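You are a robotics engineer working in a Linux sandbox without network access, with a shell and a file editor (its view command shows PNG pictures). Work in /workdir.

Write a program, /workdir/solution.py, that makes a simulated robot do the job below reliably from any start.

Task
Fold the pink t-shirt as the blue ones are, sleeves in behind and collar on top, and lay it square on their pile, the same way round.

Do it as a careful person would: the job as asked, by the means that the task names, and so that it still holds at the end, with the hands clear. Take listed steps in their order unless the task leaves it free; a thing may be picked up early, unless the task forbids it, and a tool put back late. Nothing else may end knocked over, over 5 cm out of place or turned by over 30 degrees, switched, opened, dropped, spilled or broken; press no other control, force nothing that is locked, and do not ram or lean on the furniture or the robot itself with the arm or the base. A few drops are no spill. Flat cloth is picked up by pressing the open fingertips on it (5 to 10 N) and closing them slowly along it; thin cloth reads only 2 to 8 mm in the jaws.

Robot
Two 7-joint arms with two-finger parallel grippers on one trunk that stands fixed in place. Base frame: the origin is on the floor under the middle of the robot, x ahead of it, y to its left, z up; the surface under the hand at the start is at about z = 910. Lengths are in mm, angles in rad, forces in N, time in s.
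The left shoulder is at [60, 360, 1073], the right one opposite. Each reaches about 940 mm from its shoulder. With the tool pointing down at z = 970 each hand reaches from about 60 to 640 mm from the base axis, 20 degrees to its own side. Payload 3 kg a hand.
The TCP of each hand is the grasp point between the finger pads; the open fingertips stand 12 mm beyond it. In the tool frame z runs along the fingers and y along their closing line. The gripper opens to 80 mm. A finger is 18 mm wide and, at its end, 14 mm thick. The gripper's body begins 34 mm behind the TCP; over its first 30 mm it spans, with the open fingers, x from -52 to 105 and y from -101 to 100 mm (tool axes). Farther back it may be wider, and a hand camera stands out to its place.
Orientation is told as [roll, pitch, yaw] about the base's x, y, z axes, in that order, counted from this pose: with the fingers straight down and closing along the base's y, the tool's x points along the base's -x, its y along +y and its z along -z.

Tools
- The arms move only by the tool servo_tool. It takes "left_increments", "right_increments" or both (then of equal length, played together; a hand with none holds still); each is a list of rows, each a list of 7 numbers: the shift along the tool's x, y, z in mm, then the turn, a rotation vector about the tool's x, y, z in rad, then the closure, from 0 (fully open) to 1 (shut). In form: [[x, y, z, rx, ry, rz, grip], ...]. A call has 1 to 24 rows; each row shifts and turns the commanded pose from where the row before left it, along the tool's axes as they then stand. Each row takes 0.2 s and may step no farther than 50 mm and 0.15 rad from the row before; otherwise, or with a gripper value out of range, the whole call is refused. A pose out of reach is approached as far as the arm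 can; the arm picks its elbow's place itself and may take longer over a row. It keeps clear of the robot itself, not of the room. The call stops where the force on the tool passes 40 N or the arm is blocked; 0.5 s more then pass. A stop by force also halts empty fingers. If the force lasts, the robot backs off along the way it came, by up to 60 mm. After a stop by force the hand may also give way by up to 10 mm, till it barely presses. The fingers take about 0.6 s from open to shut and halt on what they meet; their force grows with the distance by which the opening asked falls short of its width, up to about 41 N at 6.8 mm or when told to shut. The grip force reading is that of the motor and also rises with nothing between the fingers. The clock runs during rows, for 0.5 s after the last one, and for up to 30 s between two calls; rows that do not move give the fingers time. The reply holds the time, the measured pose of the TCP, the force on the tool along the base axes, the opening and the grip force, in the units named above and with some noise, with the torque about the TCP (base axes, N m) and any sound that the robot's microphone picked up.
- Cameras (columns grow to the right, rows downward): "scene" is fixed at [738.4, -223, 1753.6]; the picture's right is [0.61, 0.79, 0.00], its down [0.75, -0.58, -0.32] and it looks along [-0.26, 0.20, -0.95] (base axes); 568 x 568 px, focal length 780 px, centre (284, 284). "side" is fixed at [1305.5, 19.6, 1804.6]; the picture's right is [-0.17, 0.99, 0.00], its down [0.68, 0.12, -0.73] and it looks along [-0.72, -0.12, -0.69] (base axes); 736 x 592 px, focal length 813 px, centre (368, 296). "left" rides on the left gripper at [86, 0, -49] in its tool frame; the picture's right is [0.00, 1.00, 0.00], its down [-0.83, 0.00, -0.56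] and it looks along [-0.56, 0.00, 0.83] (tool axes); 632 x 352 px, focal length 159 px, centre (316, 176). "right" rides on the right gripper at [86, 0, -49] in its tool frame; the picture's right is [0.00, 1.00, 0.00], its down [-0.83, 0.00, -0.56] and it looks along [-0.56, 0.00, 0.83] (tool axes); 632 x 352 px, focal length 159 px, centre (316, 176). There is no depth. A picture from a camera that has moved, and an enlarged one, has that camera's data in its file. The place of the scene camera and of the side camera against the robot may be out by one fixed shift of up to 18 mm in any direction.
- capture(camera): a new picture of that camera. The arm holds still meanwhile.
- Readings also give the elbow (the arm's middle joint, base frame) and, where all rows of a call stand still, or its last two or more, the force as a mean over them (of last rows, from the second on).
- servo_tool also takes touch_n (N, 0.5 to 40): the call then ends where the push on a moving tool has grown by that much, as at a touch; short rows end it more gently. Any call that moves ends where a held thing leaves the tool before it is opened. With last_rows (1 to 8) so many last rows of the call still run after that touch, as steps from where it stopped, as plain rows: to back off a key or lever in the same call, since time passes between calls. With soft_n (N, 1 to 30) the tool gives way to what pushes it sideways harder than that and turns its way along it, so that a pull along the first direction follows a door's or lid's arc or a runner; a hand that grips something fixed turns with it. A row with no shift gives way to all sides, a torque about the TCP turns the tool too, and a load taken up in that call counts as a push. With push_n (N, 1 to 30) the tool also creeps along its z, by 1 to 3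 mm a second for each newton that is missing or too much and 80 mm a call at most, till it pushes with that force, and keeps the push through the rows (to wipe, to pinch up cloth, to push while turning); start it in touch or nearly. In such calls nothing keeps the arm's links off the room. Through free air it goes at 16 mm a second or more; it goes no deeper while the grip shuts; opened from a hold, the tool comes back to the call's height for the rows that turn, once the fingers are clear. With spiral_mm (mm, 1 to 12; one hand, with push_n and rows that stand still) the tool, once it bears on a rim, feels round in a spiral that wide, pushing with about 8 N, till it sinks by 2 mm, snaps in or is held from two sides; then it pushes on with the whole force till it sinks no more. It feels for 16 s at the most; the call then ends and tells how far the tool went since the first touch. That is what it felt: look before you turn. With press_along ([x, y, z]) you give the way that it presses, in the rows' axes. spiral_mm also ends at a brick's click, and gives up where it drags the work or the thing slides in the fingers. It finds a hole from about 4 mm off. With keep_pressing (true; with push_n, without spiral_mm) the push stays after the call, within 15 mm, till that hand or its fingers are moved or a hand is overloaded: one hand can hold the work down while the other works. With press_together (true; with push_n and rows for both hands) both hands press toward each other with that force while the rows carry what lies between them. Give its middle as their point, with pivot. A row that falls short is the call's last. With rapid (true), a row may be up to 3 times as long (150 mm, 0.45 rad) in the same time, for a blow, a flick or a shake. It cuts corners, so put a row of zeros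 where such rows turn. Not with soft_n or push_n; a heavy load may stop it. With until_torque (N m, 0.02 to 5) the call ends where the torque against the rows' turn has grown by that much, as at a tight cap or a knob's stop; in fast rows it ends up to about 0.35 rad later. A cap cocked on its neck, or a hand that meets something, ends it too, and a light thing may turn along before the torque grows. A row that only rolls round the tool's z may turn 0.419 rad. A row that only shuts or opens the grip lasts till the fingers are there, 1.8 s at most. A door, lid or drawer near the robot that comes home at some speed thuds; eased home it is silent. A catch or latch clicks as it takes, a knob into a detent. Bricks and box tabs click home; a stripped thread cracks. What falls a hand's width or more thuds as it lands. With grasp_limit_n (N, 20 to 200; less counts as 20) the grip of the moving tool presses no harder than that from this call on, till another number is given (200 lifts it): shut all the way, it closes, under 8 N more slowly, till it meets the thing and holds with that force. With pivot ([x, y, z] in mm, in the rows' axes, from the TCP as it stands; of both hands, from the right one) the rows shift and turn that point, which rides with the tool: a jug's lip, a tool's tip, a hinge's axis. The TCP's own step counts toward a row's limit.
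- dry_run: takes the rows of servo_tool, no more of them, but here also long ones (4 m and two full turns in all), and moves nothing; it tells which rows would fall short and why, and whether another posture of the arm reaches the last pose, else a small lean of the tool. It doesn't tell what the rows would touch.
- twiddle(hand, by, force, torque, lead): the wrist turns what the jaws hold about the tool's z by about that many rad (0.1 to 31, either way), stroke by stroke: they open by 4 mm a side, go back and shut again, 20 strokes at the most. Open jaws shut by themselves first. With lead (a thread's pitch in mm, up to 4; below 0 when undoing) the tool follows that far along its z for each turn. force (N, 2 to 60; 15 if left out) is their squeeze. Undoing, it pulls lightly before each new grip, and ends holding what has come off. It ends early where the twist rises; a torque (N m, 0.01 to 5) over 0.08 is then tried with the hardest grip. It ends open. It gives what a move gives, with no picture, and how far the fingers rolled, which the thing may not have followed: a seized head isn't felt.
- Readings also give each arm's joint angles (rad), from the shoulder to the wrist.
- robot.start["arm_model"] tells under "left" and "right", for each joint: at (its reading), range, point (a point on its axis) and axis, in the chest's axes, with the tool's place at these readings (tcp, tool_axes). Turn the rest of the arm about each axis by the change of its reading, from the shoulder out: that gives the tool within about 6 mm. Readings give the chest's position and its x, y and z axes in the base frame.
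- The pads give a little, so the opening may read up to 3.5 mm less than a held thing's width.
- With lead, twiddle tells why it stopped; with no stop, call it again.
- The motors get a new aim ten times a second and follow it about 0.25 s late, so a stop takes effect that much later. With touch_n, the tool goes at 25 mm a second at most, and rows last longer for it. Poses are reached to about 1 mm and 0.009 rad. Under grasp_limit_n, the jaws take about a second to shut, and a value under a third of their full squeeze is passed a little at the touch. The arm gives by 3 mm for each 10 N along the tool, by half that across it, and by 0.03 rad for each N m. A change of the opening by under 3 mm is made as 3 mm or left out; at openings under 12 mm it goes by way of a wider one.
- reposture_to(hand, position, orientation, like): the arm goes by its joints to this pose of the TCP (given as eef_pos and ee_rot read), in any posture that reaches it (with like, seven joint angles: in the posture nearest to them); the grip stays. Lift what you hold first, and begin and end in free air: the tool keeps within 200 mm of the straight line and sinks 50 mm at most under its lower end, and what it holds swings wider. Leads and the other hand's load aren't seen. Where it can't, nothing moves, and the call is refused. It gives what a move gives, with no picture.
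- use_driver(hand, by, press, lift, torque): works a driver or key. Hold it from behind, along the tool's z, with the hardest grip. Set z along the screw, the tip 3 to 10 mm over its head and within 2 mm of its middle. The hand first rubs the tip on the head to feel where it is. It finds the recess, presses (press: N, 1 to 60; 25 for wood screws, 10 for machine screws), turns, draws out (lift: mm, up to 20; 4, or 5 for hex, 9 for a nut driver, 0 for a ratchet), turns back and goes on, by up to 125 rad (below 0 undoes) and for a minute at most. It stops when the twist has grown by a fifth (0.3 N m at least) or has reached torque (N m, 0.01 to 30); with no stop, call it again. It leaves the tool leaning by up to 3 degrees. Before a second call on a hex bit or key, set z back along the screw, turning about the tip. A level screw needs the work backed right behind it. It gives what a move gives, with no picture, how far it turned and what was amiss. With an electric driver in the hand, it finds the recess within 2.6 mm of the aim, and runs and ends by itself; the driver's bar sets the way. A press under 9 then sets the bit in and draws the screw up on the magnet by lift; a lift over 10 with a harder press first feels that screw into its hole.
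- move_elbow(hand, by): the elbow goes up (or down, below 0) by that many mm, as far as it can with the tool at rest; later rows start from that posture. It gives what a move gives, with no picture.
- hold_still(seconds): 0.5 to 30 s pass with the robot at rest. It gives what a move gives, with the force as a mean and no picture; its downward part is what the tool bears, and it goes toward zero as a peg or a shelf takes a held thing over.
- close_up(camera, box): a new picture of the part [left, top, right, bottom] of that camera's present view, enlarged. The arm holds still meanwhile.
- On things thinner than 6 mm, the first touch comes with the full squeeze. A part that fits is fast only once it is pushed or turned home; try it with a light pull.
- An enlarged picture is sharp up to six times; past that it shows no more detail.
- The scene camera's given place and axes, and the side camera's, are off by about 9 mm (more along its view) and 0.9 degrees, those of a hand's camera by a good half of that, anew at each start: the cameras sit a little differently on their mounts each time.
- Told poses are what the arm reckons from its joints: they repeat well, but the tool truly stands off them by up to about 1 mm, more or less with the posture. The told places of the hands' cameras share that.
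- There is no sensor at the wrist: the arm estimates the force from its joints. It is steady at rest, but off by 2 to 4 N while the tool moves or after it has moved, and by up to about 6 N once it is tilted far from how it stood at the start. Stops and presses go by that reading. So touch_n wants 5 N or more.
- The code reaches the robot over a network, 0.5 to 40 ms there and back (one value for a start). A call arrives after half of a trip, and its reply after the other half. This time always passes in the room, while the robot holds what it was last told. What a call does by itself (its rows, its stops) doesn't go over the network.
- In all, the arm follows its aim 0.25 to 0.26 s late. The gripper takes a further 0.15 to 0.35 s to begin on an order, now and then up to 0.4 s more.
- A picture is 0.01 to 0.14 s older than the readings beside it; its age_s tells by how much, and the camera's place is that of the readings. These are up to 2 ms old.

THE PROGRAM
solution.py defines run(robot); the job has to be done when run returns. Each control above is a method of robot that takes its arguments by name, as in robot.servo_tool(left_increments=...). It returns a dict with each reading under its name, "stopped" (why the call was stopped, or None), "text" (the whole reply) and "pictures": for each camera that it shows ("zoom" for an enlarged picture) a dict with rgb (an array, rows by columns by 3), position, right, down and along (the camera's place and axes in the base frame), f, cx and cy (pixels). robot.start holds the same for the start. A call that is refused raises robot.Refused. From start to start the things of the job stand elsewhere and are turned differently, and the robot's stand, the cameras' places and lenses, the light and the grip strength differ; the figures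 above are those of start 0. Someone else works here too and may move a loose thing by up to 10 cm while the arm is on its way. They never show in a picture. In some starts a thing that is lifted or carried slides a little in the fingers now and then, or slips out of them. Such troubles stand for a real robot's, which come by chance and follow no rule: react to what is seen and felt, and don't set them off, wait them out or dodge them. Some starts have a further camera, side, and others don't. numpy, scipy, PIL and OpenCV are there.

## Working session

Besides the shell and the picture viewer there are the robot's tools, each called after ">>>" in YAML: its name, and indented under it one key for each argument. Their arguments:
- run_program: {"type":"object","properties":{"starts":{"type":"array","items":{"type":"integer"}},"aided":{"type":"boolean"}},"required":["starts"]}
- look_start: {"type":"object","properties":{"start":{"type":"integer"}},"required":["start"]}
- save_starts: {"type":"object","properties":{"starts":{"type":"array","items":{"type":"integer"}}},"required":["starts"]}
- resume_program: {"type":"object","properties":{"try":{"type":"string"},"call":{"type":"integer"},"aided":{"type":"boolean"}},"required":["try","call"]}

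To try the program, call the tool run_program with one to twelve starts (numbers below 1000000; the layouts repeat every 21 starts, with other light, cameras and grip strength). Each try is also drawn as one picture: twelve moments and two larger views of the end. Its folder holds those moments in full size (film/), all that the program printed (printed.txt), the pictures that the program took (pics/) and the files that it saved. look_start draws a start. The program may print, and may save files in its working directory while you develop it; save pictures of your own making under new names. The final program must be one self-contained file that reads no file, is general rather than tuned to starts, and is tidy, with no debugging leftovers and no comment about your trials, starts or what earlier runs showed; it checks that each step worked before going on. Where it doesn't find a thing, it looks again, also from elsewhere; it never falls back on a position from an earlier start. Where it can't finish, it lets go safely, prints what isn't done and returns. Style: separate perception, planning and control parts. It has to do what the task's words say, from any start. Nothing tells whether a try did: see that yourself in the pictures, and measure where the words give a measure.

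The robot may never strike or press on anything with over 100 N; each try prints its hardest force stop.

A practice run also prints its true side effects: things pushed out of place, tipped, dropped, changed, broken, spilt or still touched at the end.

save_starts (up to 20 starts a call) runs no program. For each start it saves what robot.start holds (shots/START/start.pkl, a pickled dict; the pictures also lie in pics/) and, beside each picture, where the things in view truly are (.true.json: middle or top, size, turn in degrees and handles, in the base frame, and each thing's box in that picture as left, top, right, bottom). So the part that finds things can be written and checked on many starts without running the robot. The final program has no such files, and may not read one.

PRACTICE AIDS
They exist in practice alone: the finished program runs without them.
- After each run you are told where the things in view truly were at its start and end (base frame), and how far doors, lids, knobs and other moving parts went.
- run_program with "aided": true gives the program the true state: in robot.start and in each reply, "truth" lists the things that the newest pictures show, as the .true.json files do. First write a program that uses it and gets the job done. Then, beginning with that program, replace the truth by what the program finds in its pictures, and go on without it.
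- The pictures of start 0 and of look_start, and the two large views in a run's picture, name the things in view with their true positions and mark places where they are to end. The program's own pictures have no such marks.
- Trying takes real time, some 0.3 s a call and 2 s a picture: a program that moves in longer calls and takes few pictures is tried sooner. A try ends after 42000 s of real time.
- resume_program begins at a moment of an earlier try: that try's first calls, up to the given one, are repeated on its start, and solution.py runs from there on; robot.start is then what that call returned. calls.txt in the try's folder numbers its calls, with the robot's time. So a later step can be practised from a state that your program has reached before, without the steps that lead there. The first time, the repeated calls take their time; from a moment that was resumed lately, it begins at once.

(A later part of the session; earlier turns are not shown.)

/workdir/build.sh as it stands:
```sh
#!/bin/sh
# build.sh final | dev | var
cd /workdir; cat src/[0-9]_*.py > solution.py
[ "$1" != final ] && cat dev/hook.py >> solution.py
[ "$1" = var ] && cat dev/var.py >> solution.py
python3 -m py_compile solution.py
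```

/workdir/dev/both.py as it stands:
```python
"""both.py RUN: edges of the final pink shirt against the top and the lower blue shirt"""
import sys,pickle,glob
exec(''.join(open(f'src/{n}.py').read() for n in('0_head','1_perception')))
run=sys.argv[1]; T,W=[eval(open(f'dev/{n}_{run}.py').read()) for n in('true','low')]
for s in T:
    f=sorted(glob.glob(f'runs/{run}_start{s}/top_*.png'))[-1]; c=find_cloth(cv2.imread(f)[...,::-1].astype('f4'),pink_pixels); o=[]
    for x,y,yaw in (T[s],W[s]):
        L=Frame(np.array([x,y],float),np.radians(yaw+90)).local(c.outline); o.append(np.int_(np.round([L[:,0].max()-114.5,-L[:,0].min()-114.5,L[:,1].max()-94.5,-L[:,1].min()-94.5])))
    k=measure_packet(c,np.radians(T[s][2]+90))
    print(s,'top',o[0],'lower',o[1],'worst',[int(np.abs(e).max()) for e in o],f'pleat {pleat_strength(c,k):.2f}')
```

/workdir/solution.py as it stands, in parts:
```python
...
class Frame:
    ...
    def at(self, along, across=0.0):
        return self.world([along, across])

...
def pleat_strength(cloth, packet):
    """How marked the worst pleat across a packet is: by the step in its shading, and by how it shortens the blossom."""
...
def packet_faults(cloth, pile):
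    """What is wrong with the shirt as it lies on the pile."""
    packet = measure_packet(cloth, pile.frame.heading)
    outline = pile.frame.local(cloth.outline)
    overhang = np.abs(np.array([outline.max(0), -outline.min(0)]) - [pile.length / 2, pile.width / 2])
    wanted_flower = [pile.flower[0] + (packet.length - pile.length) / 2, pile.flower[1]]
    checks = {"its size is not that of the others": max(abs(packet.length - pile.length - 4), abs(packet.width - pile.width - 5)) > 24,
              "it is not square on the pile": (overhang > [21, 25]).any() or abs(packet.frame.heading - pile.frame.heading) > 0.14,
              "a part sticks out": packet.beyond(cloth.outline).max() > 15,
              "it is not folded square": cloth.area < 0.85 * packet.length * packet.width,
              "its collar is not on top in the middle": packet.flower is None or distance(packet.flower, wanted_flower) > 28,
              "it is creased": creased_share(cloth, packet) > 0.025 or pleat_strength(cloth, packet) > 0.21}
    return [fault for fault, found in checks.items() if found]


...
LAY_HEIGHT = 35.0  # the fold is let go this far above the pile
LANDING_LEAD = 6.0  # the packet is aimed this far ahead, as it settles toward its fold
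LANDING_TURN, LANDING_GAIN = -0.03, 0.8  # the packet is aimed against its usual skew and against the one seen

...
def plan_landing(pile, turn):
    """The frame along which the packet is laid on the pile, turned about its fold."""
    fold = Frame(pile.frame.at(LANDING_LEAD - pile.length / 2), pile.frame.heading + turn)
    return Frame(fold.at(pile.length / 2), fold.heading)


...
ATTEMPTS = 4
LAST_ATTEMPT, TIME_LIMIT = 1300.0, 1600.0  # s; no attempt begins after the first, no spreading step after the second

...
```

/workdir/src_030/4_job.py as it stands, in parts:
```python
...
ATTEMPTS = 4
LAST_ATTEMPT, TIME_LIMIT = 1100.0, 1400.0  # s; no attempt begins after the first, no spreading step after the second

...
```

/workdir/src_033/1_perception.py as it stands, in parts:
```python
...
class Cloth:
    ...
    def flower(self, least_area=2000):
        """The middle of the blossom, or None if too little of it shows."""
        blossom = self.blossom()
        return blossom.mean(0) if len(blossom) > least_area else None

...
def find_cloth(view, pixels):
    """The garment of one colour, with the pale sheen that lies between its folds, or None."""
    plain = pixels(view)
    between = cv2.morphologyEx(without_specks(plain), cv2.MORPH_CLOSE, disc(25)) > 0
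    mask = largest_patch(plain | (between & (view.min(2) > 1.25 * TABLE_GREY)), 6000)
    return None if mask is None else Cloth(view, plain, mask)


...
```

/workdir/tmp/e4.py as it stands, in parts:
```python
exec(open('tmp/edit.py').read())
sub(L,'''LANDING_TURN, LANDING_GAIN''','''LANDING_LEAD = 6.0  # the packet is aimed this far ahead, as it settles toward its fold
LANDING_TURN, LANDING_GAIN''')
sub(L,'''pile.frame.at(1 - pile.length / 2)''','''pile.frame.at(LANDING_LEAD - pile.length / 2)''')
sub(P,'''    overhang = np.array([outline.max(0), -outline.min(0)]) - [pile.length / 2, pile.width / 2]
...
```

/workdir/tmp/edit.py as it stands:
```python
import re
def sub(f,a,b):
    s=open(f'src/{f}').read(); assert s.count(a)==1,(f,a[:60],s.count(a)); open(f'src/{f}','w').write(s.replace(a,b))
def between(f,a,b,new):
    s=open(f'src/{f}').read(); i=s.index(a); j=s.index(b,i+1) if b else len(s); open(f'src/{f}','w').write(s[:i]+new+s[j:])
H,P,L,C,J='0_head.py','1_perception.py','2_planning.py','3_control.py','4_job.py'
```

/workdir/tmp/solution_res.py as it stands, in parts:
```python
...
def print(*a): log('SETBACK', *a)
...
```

View /workdir/tmp/a.png

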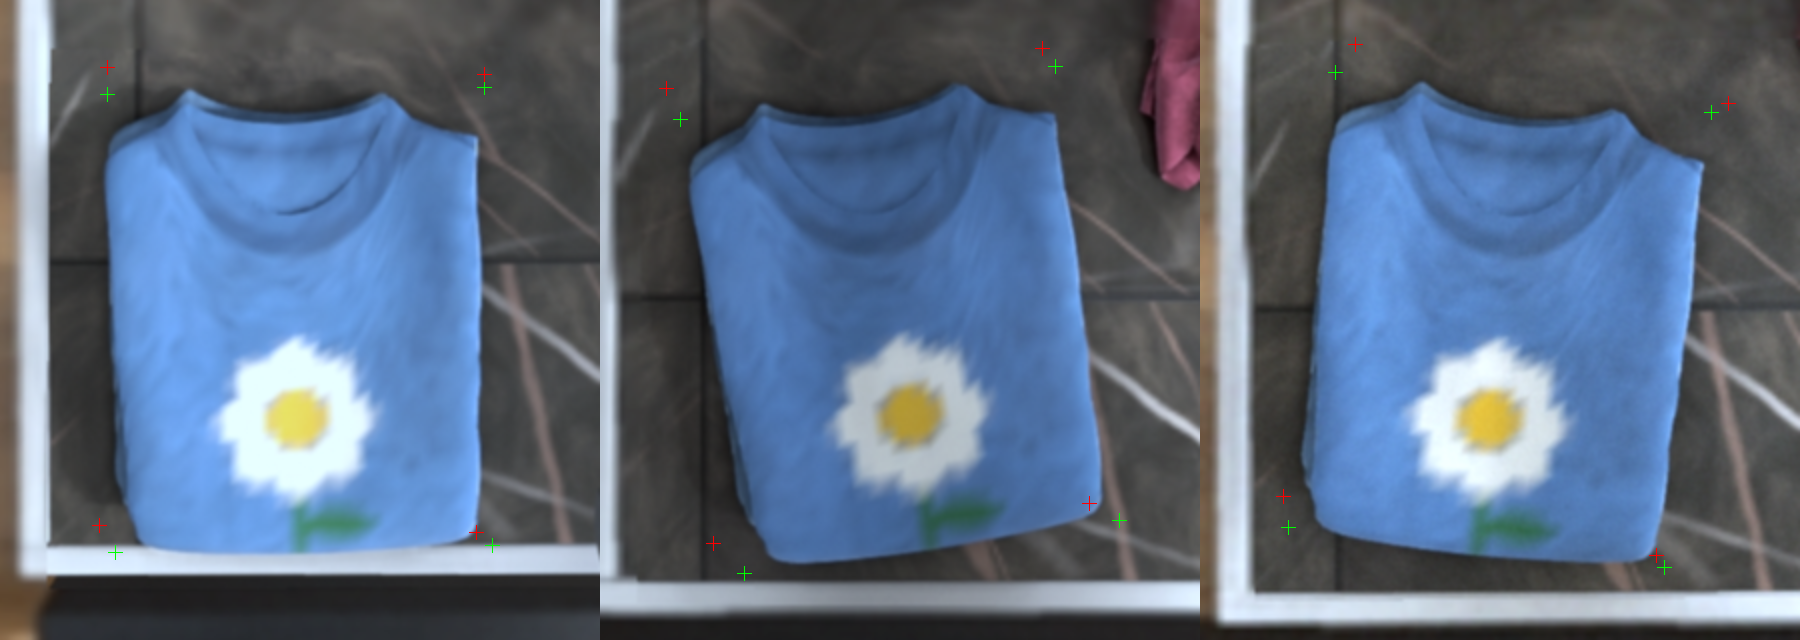

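```bash
cd /workdir; R=runs/033_start; python3 dev/seq.py 235 8 520 $(ls ${R}110/top_*.png | sed -n 3,10p) $(ls ${R}108/top_*.png | sed -n 3,10p) ${R}102/top_0[89].png ${R}102/top_10.png ${R}103/top_0[89].png ${R}103/top_10.png ${R}104/top_09.png ${R}104/top_10.png; awk '{printf "%s:%s:%s ", $1,$2,substr($4,1,3)} NR%16==0{print ""}' ${R}110/calls.txt | sed -n 4,9p
python3 - <<'EOF'
import pickle
exec(''.join(open(f'src/{n}.py').read() for n in('0_head','1_perception')))
c=find_cloth(cv2.imread('runs/033_start103/top_21.png')[...,::-1].astype('f4'),pink_pixels); print(c.area,c.flower(),len(c.outline))
EOF
```

```text
49:86.2:ser 50:87.9:ser 51:96.3:ser 52:98.8:ser 53:98.8:cap 54:99.0:clo 55:99.1:clo 56:103.0:ser 57:103.0:cap 58:103.1:cap 59:104.2:ser 60:105.3:ser 61:117.2:ser 62:120.0:ser 63:122.1:ser 64:124.0:ser 
65:125.8:ser 66:129.2:ser 67:130.8:ser 68:130.8:cap 69:131.0:clo 70:131.0:clo 71:131.0:clo 72:131.0:clo 73:134.6:ser 74:134.6:cap 75:134.7:cap 76:136.0:ser 77:137.1:ser 78:152.4:ser 79:155.4:ser 80:157.8:ser 
81:159.5:ser 82:162.3:ser 83:164.8:ser 84:164.8:cap 85:165.0:clo 86:165.0:clo 87:165.0:clo 88:165.0:clo 89:165.0:clo 90:165.1:clo 91:169.1:ser 92:169.1:cap 93:169.2:cap 94:170.3:ser 95:171.4:ser 96:176.9:ser 
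97:179.7:ser 98:181.9:ser 99:183.8:ser 100:185.5:ser 101:188.1:ser 102:190.0:ser 103:190.0:cap 104:190.2:clo 105:190.2:clo 106:190.2:clo 107:190.2:clo 108:190.3:clo 109:190.3:clo 110:193.4:ser 111:193.4:cap 112:194.7:ser 
113:195.8:ser 114:198.9:ser 115:201.5:ser 116:204.0:ser 117:206.7:ser 118:206.7:cap 119:207.8:ser 120:208.9:ser 121:212.1:ser 122:214.6:ser 123:221.7:ser 124:223.3:ser 125:223.3:cap 126:223.5:clo 127:223.5:clo 128:226.2:ser 
129:226.2:cap 130:227.3:ser 131:228.4:ser 132:236.0:ser 133:238.5:ser 134:241.0:ser 135:243.7:ser 136:243.7:cap 137:244.8:ser 138:246.1:ser 139:249.2:ser 140:251.8:ser 141:254.5:ser 142:257.1:ser 143:257.1:cap 144:257.3:clo 
32945.0 None 1132
```

View /workdir/tmp/a.png

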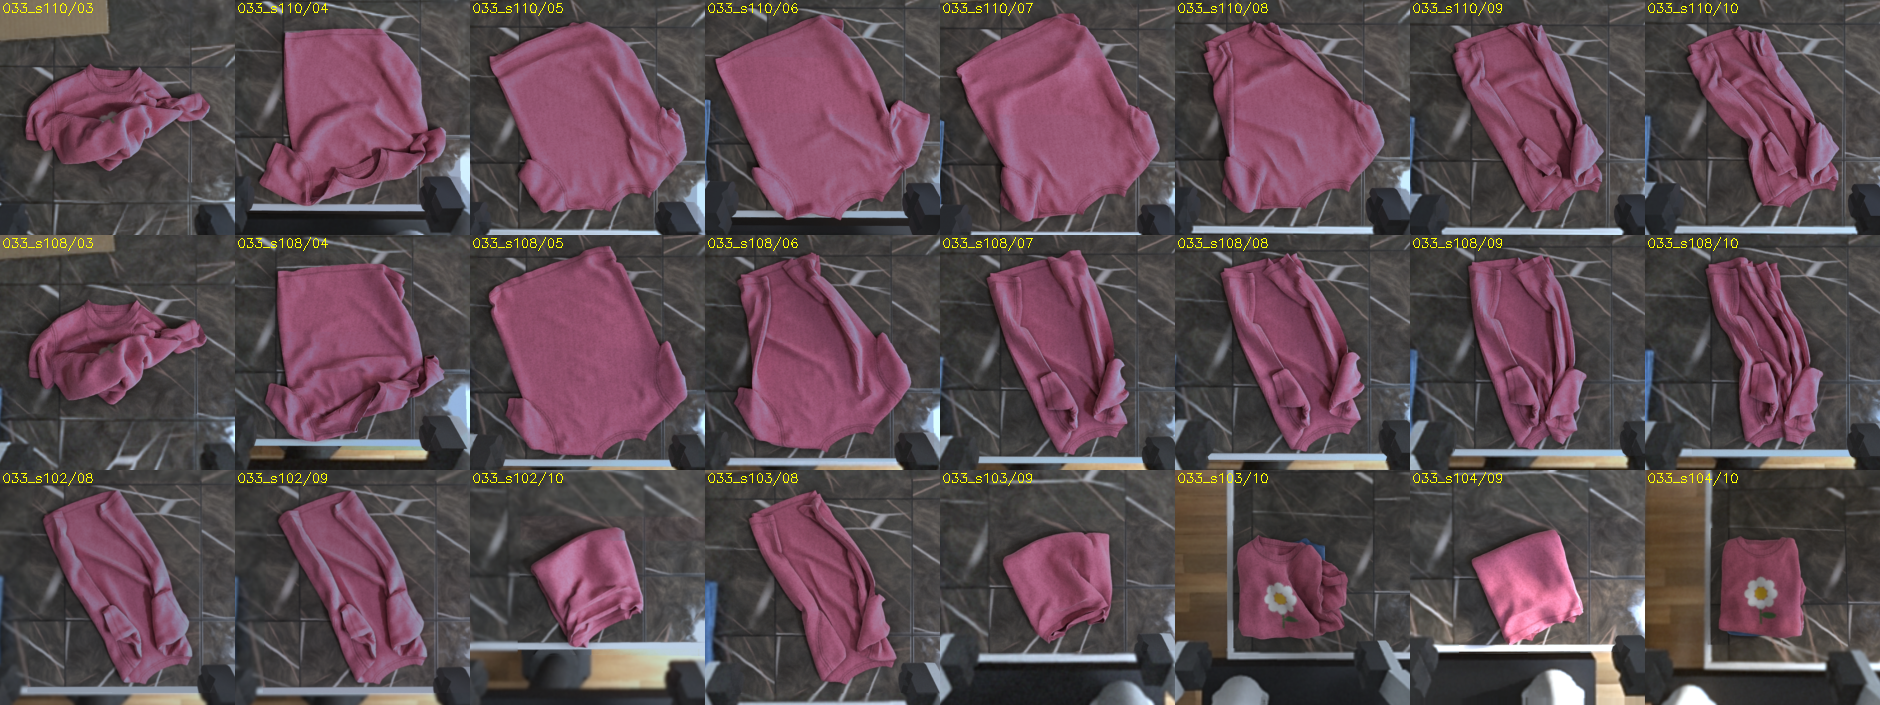

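```bash
cd /workdir && cat > tmp/e5.py <<'EOF'
exec(open('tmp/edit.py').read())
sub(L,'''LANDING_LEAD = 6.0  # the packet is aimed this far ahead, as it settles toward its fold
''','')
sub(L,'''pile.frame.at(LANDING_LEAD - pile.length / 2)''','''pile.frame.at(1 - pile.length / 2)''')
sub(P,'''(overhang > [21, 25]).any() or''','''overhang.max() > 25 or''')
sub(P,'''pleat_strength(cloth, packet) > 0.21''','''pleat_strength(cloth, packet) > 0.165''')
sub(J,'''1300.0, 1600.0''','''1100.0, 1400.0''')
EOF
python3 tmp/e5.py && ./build.sh final && diff tmp/solution_033.py solution.py; python3 dev/mock.py 019_start27 1,2,3,4,5,6,7,8 "" && cp solution.py tmp/solution_034.py && cp -r src src_034
```

```text
662c662
<               "it is not square on the pile": (overhang > [21, 25]).any() or abs(packet.frame.heading - pile.frame.heading) > 0.14,
---
>               "it is not square on the pile": overhang.max() > 25 or abs(packet.frame.heading - pile.frame.heading) > 0.14,
666c666
<               "it is creased": creased_share(cloth, packet) > 0.025 or pleat_strength(cloth, packet) > 0.21}
---
>               "it is creased": creased_share(cloth, packet) > 0.025 or pleat_strength(cloth, packet) > 0.165}
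727d726
< LANDING_LEAD = 6.0  # the packet is aimed this far ahead, as it settles toward its fold
945c944
<     fold = Frame(pile.frame.at(LANDING_LEAD - pile.length / 2), pile.frame.heading + turn)
---
>     fold = Frame(pile.frame.at(1 - pile.length / 2), pile.frame.heading + turn)
1207c1206
< LAST_ATTEMPT, TIME_LIMIT = 1300.0, 1600.0  # s; no attempt begins after the first, no spreading step after the second
---
> LAST_ATTEMPT, TIME_LIMIT = 1100.0, 1400.0  # s; no attempt begins after the first, no spreading step after the second
 rows 478 out of reach [('right', (np.int64(750), np.int64(-150), np.int64(1000)), 705)]
```

>>> run_program:
  starts: [112,113,114,115,116,117,118,119,120,121]

```text
start 112: the program ran to its end; ended at 237 s after 148 calls; force stops 0; side effects: none; picture: runs/034_start112/film.png
truly, at the start (base frame, mm): pink t-shirt middle [701.0, -110.0, 944.0], its own corners (two of the hem, then the upper outer ends) [[638.0, -120.0, 912.0], [693.0, -106.0, 911.0], [752.0, -197.0, 911.0], [645.0, -47.0, 911.0]], the middle of its top edge [792.0, -111.0, 911.0], 20% lying open; folded blue t-shirt middle [471.0, 148.0, 941.0], turned -85.0 degrees; folded blue t-shirt middle [483.0, 156.0, 920.0], turned -87.0 degrees
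truly, at the end (base frame, mm): pink t-shirt middle [451.0, 148.0, 967.0], its own corners (two of the hem, then the upper outer ends) [[527.0, 204.0, 961.0], [525.0, 117.0, 955.0], [488.0, 115.0, 972.0], [473.0, 210.0, 974.0]], the middle of its top edge [565.0, 154.0, 953.0], 27% lying open; folded blue t-shirt middle [468.0, 148.0, 941.0], turned -84.0 degrees; folded blue t-shirt middle [480.0, 156.0, 920.0], turned -87.0 degrees
The pink t-shirt is folded and lies on the pile.

start 113: the program ran to its end; ended at 267 s after 167 calls; force stops 0; side effects: none; picture: runs/034_start113/film.png
truly, at the start (base frame, mm): pink t-shirt middle [681.0, -118.0, 944.0], its own corners (two of the hem, then the upper outer ends) [[621.0, -141.0, 912.0], [671.0, -115.0, 911.0], [748.0, -193.0, 911.0], [613.0, -68.0, 911.0]], the middle of its top edge [770.0, -101.0, 911.0], 20% lying open; folded blue t-shirt middle [541.0, 154.0, 941.0], turned -92.0 degrees; folded blue t-shirt middle [552.0, 155.0, 920.0], turned -95.0 degrees
truly, at the end (base frame, mm): pink t-shirt middle [524.0, 156.0, 967.0], its own corners (two of the hem, then the upper outer ends) [[588.0, 196.0, 957.0], [599.0, 84.0, 955.0], [563.0, 163.0, 958.0], [521.0, 231.0, 968.0]], the middle of its top edge [641.0, 141.0, 953.0], 29% lying open; folded blue t-shirt middle [539.0, 154.0, 941.0], turned -92.0 degrees; folded blue t-shirt middle [549.0, 154.0, 920.0], turned -95.0 degrees
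The pink t-shirt is folded and lies on the pile.

start 114: the program ran to its end; ended at 690 s after 440 calls; force stops 0; side effects: none; picture: runs/034_start114/film.png
truly, at the start (base frame, mm): pink t-shirt middle [566.0, -47.0, 944.0], its own corners (two of the hem, then the upper outer ends) [[505.0, -26.0, 912.0], [560.0, -39.0, 911.0], [570.0, -148.0, 911.0], [546.0, 35.0, 911.0]], the middle of its top edge [645.0, -91.0, 911.0], 20% lying open; folded blue t-shirt middle [426.0, 185.0, 941.0], turned -82.0 degrees; folded blue t-shirt middle [438.0, 196.0, 920.0], turned -84.0 degrees
truly, at the end (base frame, mm): pink t-shirt middle [395.0, 179.0, 965.0], its own corners (two of the hem, then the upper outer ends) [[472.0, 254.0, 958.0], [484.0, 128.0, 962.0], [434.0, 217.0, 956.0], [429.0, 169.0, 968.0]], the middle of its top edge [506.0, 211.0, 953.0], 29% lying open; folded blue t-shirt middle [421.0, 185.0, 941.0], turned -80.0 degrees; folded blue t-shirt middle [432.0, 197.0, 920.0], turned -83.0 degrees
Starting over: the shirt lies on the pile, but it is not square on the pile.
Looking again: a move fell short.
The pink t-shirt is folded and lies on the pile.

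start 115: the program ran to its end; ended at 242 s after 152 calls; force stops 0; side effects: none; picture: runs/034_start115/film.png
truly, at the start (base frame, mm): pink t-shirt middle [571.0, 45.0, 944.0], its own corners (two of the hem, then the upper outer ends) [[508.0, 38.0, 912.0], [563.0, 50.0, 911.0], [618.0, -45.0, 911.0], [519.0, 110.0, 911.0]], the middle of its top edge [662.0, 40.0, 911.0], 20% lying open; folded blue t-shirt middle [457.0, 301.0, 941.0], turned -93.0 degrees; folded blue t-shirt middle [467.0, 302.0, 920.0], turned -95.0 degrees
truly, at the end (base frame, mm): pink t-shirt middle [439.0, 301.0, 968.0], its own corners (two of the hem, then the upper outer ends) [[515.0, 338.0, 957.0], [511.0, 221.0, 953.0], [462.0, 292.0, 971.0], [456.0, 348.0, 976.0]], the middle of its top edge [551.0, 285.0, 953.0], 28% lying open; folded blue t-shirt middle [455.0, 302.0, 941.0], turned -93.0 degrees; folded blue t-shirt middle [465.0, 302.0, 920.0], turned -96.0 degrees
The pink t-shirt is folded and lies on the pile.

start 116: the program ran to its end; ended at 217 s after 136 calls; force stops 0; side effects: none; picture: runs/034_start116/film.png
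truly, at the start (base frame, mm): pink t-shirt middle [667.0, 33.0, 944.0], its own corners (two of the hem, then the upper outer ends) [[607.0, 56.0, 912.0], [662.0, 41.0, 911.0], [667.0, -68.0, 911.0], [650.0, 116.0, 911.0]], the middle of its top edge [745.0, -13.0, 911.0], 20% lying open; folded blue t-shirt middle [407.0, 303.0, 941.0], turned -89.0 degrees; folded blue t-shirt middle [417.0, 307.0, 920.0], turned -91.0 degrees
truly, at the end (base frame, mm): pink t-shirt middle [392.0, 301.0, 967.0], its own corners (two of the hem, then the upper outer ends) [[471.0, 361.0, 958.0], [451.0, 250.0, 965.0], [427.0, 262.0, 971.0], [420.0, 360.0, 973.0]], the middle of its top edge [512.0, 301.0, 953.0], 29% lying open; folded blue t-shirt middle [404.0, 304.0, 941.0], turned -88.0 degrees; folded blue t-shirt middle [415.0, 308.0, 920.0], turned -91.0 degrees
The pink t-shirt is folded and lies on the pile.

start 117: the program ran to its end; ended at 239 s after 149 calls; force stops 0; side effects: none; picture: runs/034_start117/film.png
truly, at the start (base frame, mm): pink t-shirt middle [700.0, -55.0, 944.0], its own corners (two of the hem, then the upper outer ends) [[637.0, -44.0, 912.0], [694.0, -48.0, 911.0], [720.0, -154.0, 911.0], [668.0, 23.0, 911.0]], the middle of its top edge [786.0, -85.0, 911.0], 20% lying open; folded blue t-shirt middle [468.0, 181.0, 941.0], turned -89.0 degrees; folded blue t-shirt middle [478.0, 185.0, 920.0], turned -91.0 degrees
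truly, at the end (base frame, mm): pink t-shirt middle [454.0, 178.0, 968.0], its own corners (two of the hem, then the upper outer ends) [[543.0, 256.0, 959.0], [505.0, 136.0, 955.0], [506.0, 110.0, 957.0], [512.0, 219.0, 968.0]], the middle of its top edge [573.0, 172.0, 953.0], 27% lying open; folded blue t-shirt middle [462.0, 181.0, 941.0], turned -90.0 degrees; folded blue t-shirt middle [472.0, 184.0, 920.0], turned -92.0 degrees
The pink t-shirt is folded and lies on the pile.

start 118: the program ran to its end; ended at 287 s after 188 calls; force stops 0; side effects: none; picture: runs/034_start118/film.png
truly, at the start (base frame, mm): pink t-shirt middle [621.0, -148.0, 944.0], its own corners (two of the hem, then the upper outer ends) [[560.0, -165.0, 912.0], [612.0, -144.0, 911.0], [681.0, -229.0, 911.0], [559.0, -91.0, 911.0]], the middle of its top edge [711.0, -139.0, 911.0], 20% lying open; folded blue t-shirt middle [516.0, 101.0, 941.0], turned -83.0 degrees; folded blue t-shirt middle [527.0, 111.0, 920.0], turned -85.0 degrees
truly, at the end (base frame, mm): pink t-shirt middle [500.0, 90.0, 966.0], its own corners (two of the hem, then the upper outer ends) [[595.0, 150.0, 962.0], [569.0, 40.0, 958.0], [569.0, 16.0, 961.0], [521.0, 76.0, 970.0]], the middle of its top edge [612.0, 112.0, 954.0], 29% lying open; folded blue t-shirt middle [514.0, 101.0, 941.0], turned -83.0 degrees; folded blue t-shirt middle [525.0, 111.0, 920.0], turned -86.0 degrees
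The pink t-shirt is folded and lies on the pile.

start 119: the program ran to its end; ended at 241 s after 145 calls; force stops 0; side effects: none; picture: runs/034_start119/film.png
truly, at the start (base frame, mm): pink t-shirt middle [678.0, -72.0, 944.0], its own corners (two of the hem, then the upper outer ends) [[614.0, -74.0, 912.0], [670.0, -66.0, 911.0], [717.0, -165.0, 911.0], [630.0, -2.0, 911.0]], the middle of its top edge [768.0, -84.0, 911.0], 20% lying open; folded blue t-shirt middle [418.0, 215.0, 941.0], turned -89.0 degrees; folded blue t-shirt middle [428.0, 219.0, 920.0], turned -91.0 degrees
truly, at the end (base frame, mm): pink t-shirt middle [403.0, 216.0, 968.0], its own corners (two of the hem, then the upper outer ends) [[473.0, 287.0, 956.0], [470.0, 162.0, 964.0], [428.0, 232.0, 960.0], [446.0, 197.0, 978.0]], the middle of its top edge [522.0, 217.0, 953.0], 29% lying open; folded blue t-shirt middle [411.0, 216.0, 941.0], turned -88.0 degrees; folded blue t-shirt middle [422.0, 221.0, 920.0], turned -90.0 degrees
The pink t-shirt is folded and lies on the pile.

start 120: the program ran to its end; ended at 282 s after 181 calls; force stops 0; side effects: none; picture: runs/034_start120/film.png
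truly, at the start (base frame, mm): pink t-shirt middle [668.0, -75.0, 944.0], its own corners (two of the hem, then the upper outer ends) [[605.0, -84.0, 912.0], [660.0, -70.0, 911.0], [718.0, -163.0, 911.0], [614.0, -11.0, 911.0]], the middle of its top edge [759.0, -78.0, 911.0], 20% lying open; folded blue t-shirt middle [454.0, 205.0, 941.0], turned -85.0 degrees; folded blue t-shirt middle [466.0, 212.0, 920.0], turned -88.0 degrees
truly, at the end (base frame, mm): pink t-shirt middle [433.0, 206.0, 967.0], its own corners (two of the hem, then the upper outer ends) [[506.0, 268.0, 953.0], [522.0, 155.0, 959.0], [484.0, 209.0, 955.0], [434.0, 260.0, 967.0]], the middle of its top edge [546.0, 236.0, 953.0], 28% lying open; folded blue t-shirt middle [449.0, 205.0, 941.0], turned -85.0 degrees; folded blue t-shirt middle [461.0, 212.0, 920.0], turned -87.0 degrees
The pink t-shirt is folded and lies on the pile.

start 121: the program ran to its end; ended at 222 s after 142 calls; force stops 0; side effects: none; picture: runs/034_start121/film.png
truly, at the start (base frame, mm): pink t-shirt middle [662.0, 26.0, 944.0], its own corners (two of the hem, then the upper outer ends) [[600.0, 14.0, 912.0], [654.0, 30.0, 911.0], [716.0, -60.0, 911.0], [605.0, 87.0, 911.0]], the middle of its top edge [753.0, 27.0, 911.0], 20% lying open; folded blue t-shirt middle [464.0, 305.0, 941.0], turned -91.0 degrees; folded blue t-shirt middle [474.0, 308.0, 920.0], turned -93.0 degrees
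truly, at the end (base frame, mm): pink t-shirt middle [440.0, 307.0, 969.0], its own corners (two of the hem, then the upper outer ends) [[524.0, 364.0, 957.0], [489.0, 249.0, 956.0], [466.0, 240.0, 968.0], [470.0, 307.0, 959.0]], the middle of its top edge [561.0, 301.0, 953.0], 30% lying open; folded blue t-shirt middle [462.0, 305.0, 941.0], turned -90.0 degrees; folded blue t-shirt middle [472.0, 308.0, 920.0], turned -93.0 degrees
The pink t-shirt is folded and lies on the pile.
```

```bash
cd /workdir && cat > dev/true_034.py <<'EOF'
{112:(468,148,-84),113:(539,154,-92),114:(421,185,-80),115:(455,302,-93),116:(404,304,-88),117:(462,181,-90),118:(514,101,-83),119:(411,216,-88),120:(449,205,-85),121:(462,305,-90)}
EOF
cat > dev/low_034.py <<'EOF'
{112:(480,156,-87),113:(549,154,-95),114:(432,197,-83),115:(465,302,-96),116:(415,308,-91),117:(472,184,-92),118:(525,111,-86),119:(422,221,-90),120:(461,212,-87),121:(472,308,-93)}
EOF
python3 dev/replay.py 034 >/dev/null && python3 dev/both.py 034 && python3 dev/uend.py 034 4 0.8; cmp solution.py runs/034_start112/solution.py && echo same; grep -n "#" solution.py | cut -c1-170; grep -n -E "open\(|pickle|truth|imwrite" solution.py
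```

```text
112 top [-2  4  2 -1] lower [-17  17  -3  10] worst [4, 17] pleat 0.09
113 top [ 3  2  3 10] lower [-8 14  3  7] worst [10, 14] pleat 0.06
114 top [-13  17   6  17] lower [-23  33  -4  27] worst [17, 33] pleat 0.05
115 top [-3  7  1  8] lower [-15  20   2   7] worst [8, 20] pleat 0.06
116 top [ 6  3 -1  7] lower [-3 15 -4 10] worst [7, 15] pleat 0.08
117 top [ 5  0 -5  0] lower [-3  9 -5  3] worst [5, 9] pleat 0.04
118 top [-5 10  3 12] lower [-14  19  -8  19] worst [12, 19] pleat 0.01
119 top [8 3 6 5] lower [-5 14  2 11] worst [8, 14] pleat 0.07
120 top [1 6 4 3] lower [-10  21  -1   8] worst [6, 21] pleat 0.04
121 top [-3 14  8  3] lower [-11  22   6  12] worst [14, 22] pleat 0.12
112 231x184 (pile seen 225x180) off [-3  1] 0deg edges far/near/left/right [-2  4  2 -1] out 4 fill 0.94 cr 0.006 []
113 234x190 (pile seen 224x180) off [-1 -1] -2deg edges far/near/left/right [ 3  2  3 10] out 5 fill 0.95 cr 0.000 []
114 238x208 (pile seen 227x179) off [-16  -4] -3deg edges far/near/left/right [-13  17   6  17] out 2 fill 0.88 cr 0.005 []
115 233x184 (pile seen 225x180) off [-5 -3] 0deg edges far/near/left/right [-3  7  1  8] out 7 fill 0.96 cr 0.000 []
116 240x186 (pile seen 229x182) off [ 2 -3] -2deg edges far/near/left/right [ 6  3 -1  7] out 5 fill 0.93 cr 0.009 []
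117 234x176 (pile seen 226x180) off [ 4 -3] -1deg edges far/near/left/right [ 5  0 -5  0] out 6 fill 0.94 cr 0.002 []
118 234x195 (pile seen 223x180) off [-6 -5] -2deg edges far/near/left/right [-5 10  3 12] out 3 fill 0.92 cr 0.000 []
119 242x193 (pile seen 227x180) off [3 0] 1deg edges far/near/left/right [8 3 6 5] out 4 fill 0.92 cr 0.007 []
120 236x186 (pile seen 225x180) off [-3  0] 1deg edges far/near/left/right [1 6 4 3] out 5 fill 0.94 cr 0.001 []
121 239x194 (pile seen 225x181) off [-8  4] -1deg edges far/near/left/right [-3 14  8  3] out 6 fill 0.93 cr 0.006 []
same
48:# ---------------------------------------------------------------- geometry
143:# -------------------------------------------------------------- perception
704:# ---------------------------------------------------------------- planning
712:CLOSE_TILTS = {"left": -0.25, "right": -0.16}  # keep the wrists apart when the hands work side by side
716:HEM_HOLD = 370.0  # where along the shirt a side is taken near the hem
717:HEM_FOLD, SLEEVE_FOLD = 86.0, 84.0  # the side folds' distance from the middle
718:SLEEVE_PULL = 20.0  # a sleeve is drawn this far toward the collar, which straightens the side
719:WIDEST = 98.0  # what lies farther from the middle is a bulge
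721:HEM_LANDING = 52.0  # the fingers bring the hem this near to the collar's tips
722:HEM_SHIFT = 3.0  # and this far to the left, as it tends to hang to the right
723:PACKET_LENGTH = 240.0  # the usual length of the collar's half
724:FOLD_CREEP = 17.0  # pinching the fold makes that half longer than it looked by this
725:FOLD_FLOP = 44.0  # the pinched fold falls this far from the fingers
726:LAY_HEIGHT = 35.0  # the fold is let go this far above the pile
727:LANDING_TURN, LANDING_GAIN = -0.03, 0.8  # the packet is aimed against its usual skew and against the one seen
1054:# ----------------------------------------------------------------- control
1057:LAG = 35.0  # a hand that ends farther from its goal has fallen short
1176:            # Cloth that buckles between the fingers can pass for a lost grip and end the call.
1201:# --------------------------------------------------------------------- job
1203:PILE_SEARCH = [(500, 200), (600, 0), (600, 400)]  # places to look down from
1206:LAST_ATTEMPT, TIME_LIMIT = 1100.0, 1400.0  # s; no attempt begins after the first, no spreading step after the second
1215:        self.collar_tip = None  # known while the shirt is folded; it is the one place with no other layers under it
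1231:    # Looking
1309:    # Taking and letting go
1335:    # Spreading
1475:    # Folding
1608:        # Drifting back as they open keeps the far fingers from pushing a pleat into the top.
1346:    def pull_open(self, cloth, corners):
1459:                    done.append(self.pull_open(cloth, holds))
```

View /workdir/tmp/a.png

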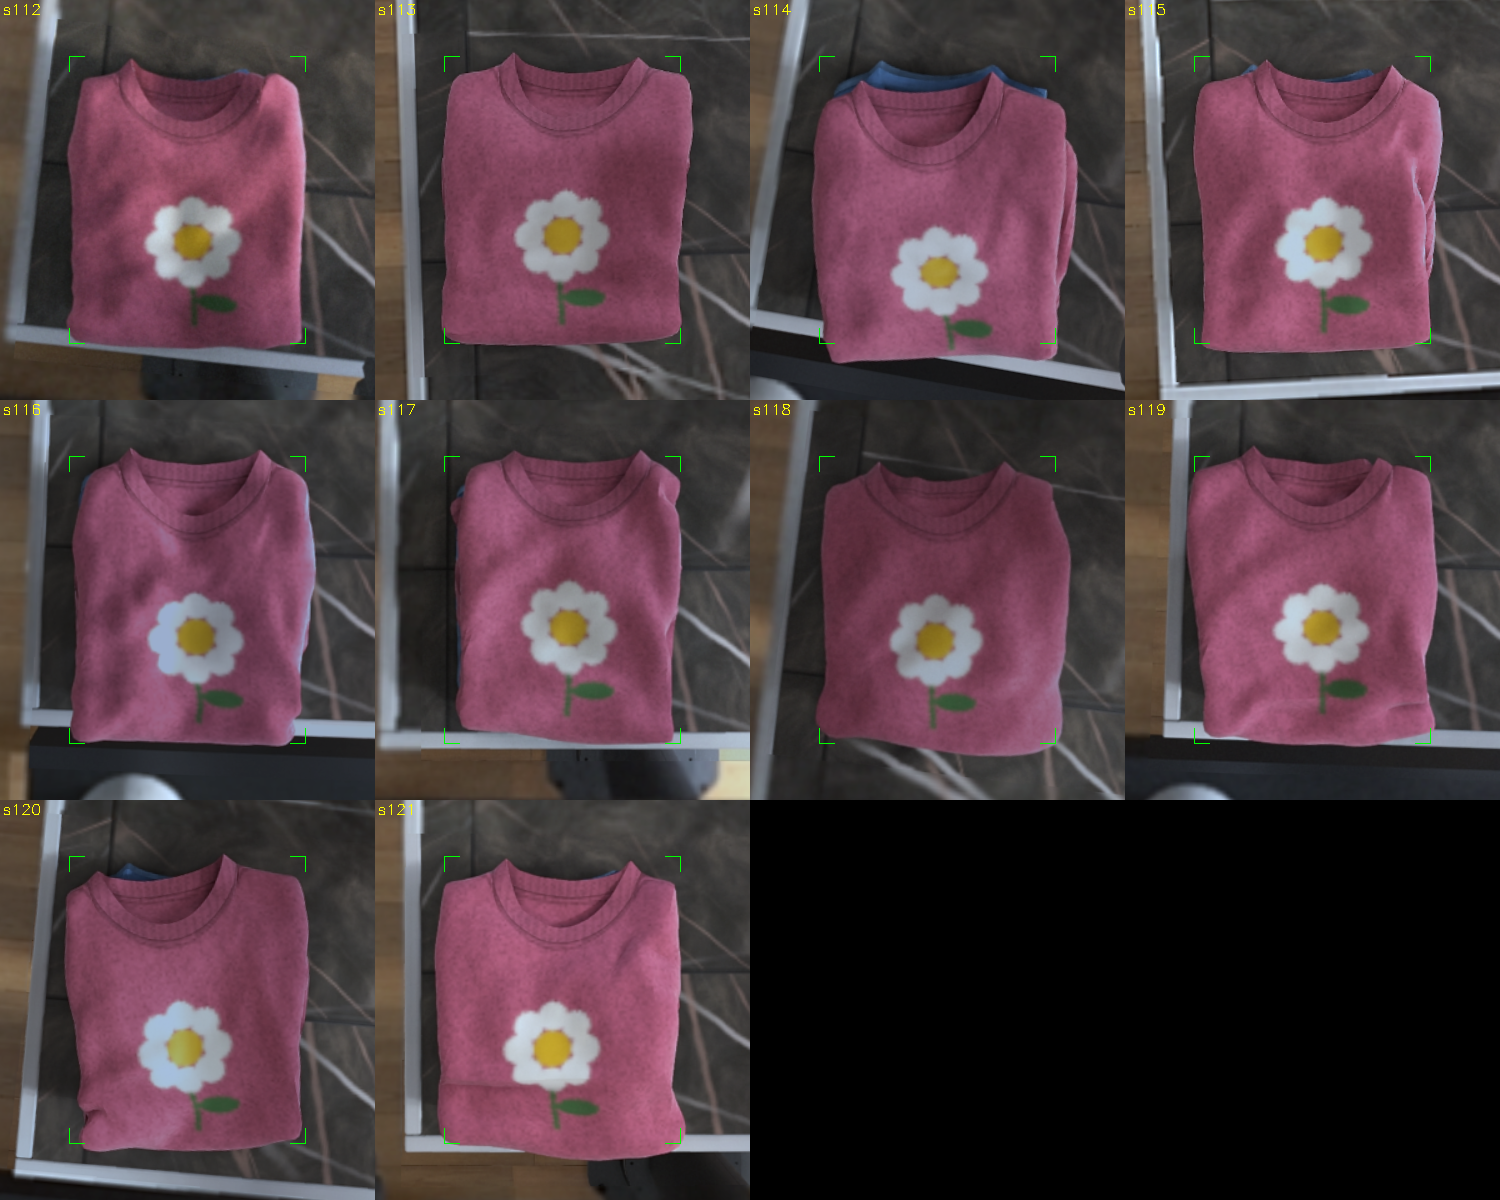

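```bash
cd /workdir && cmp solution.py tmp/solution_034.py && echo identical && python -m py_compile solution.py && wc -l solution.py
```

```text
identical
1631 solution.py
```

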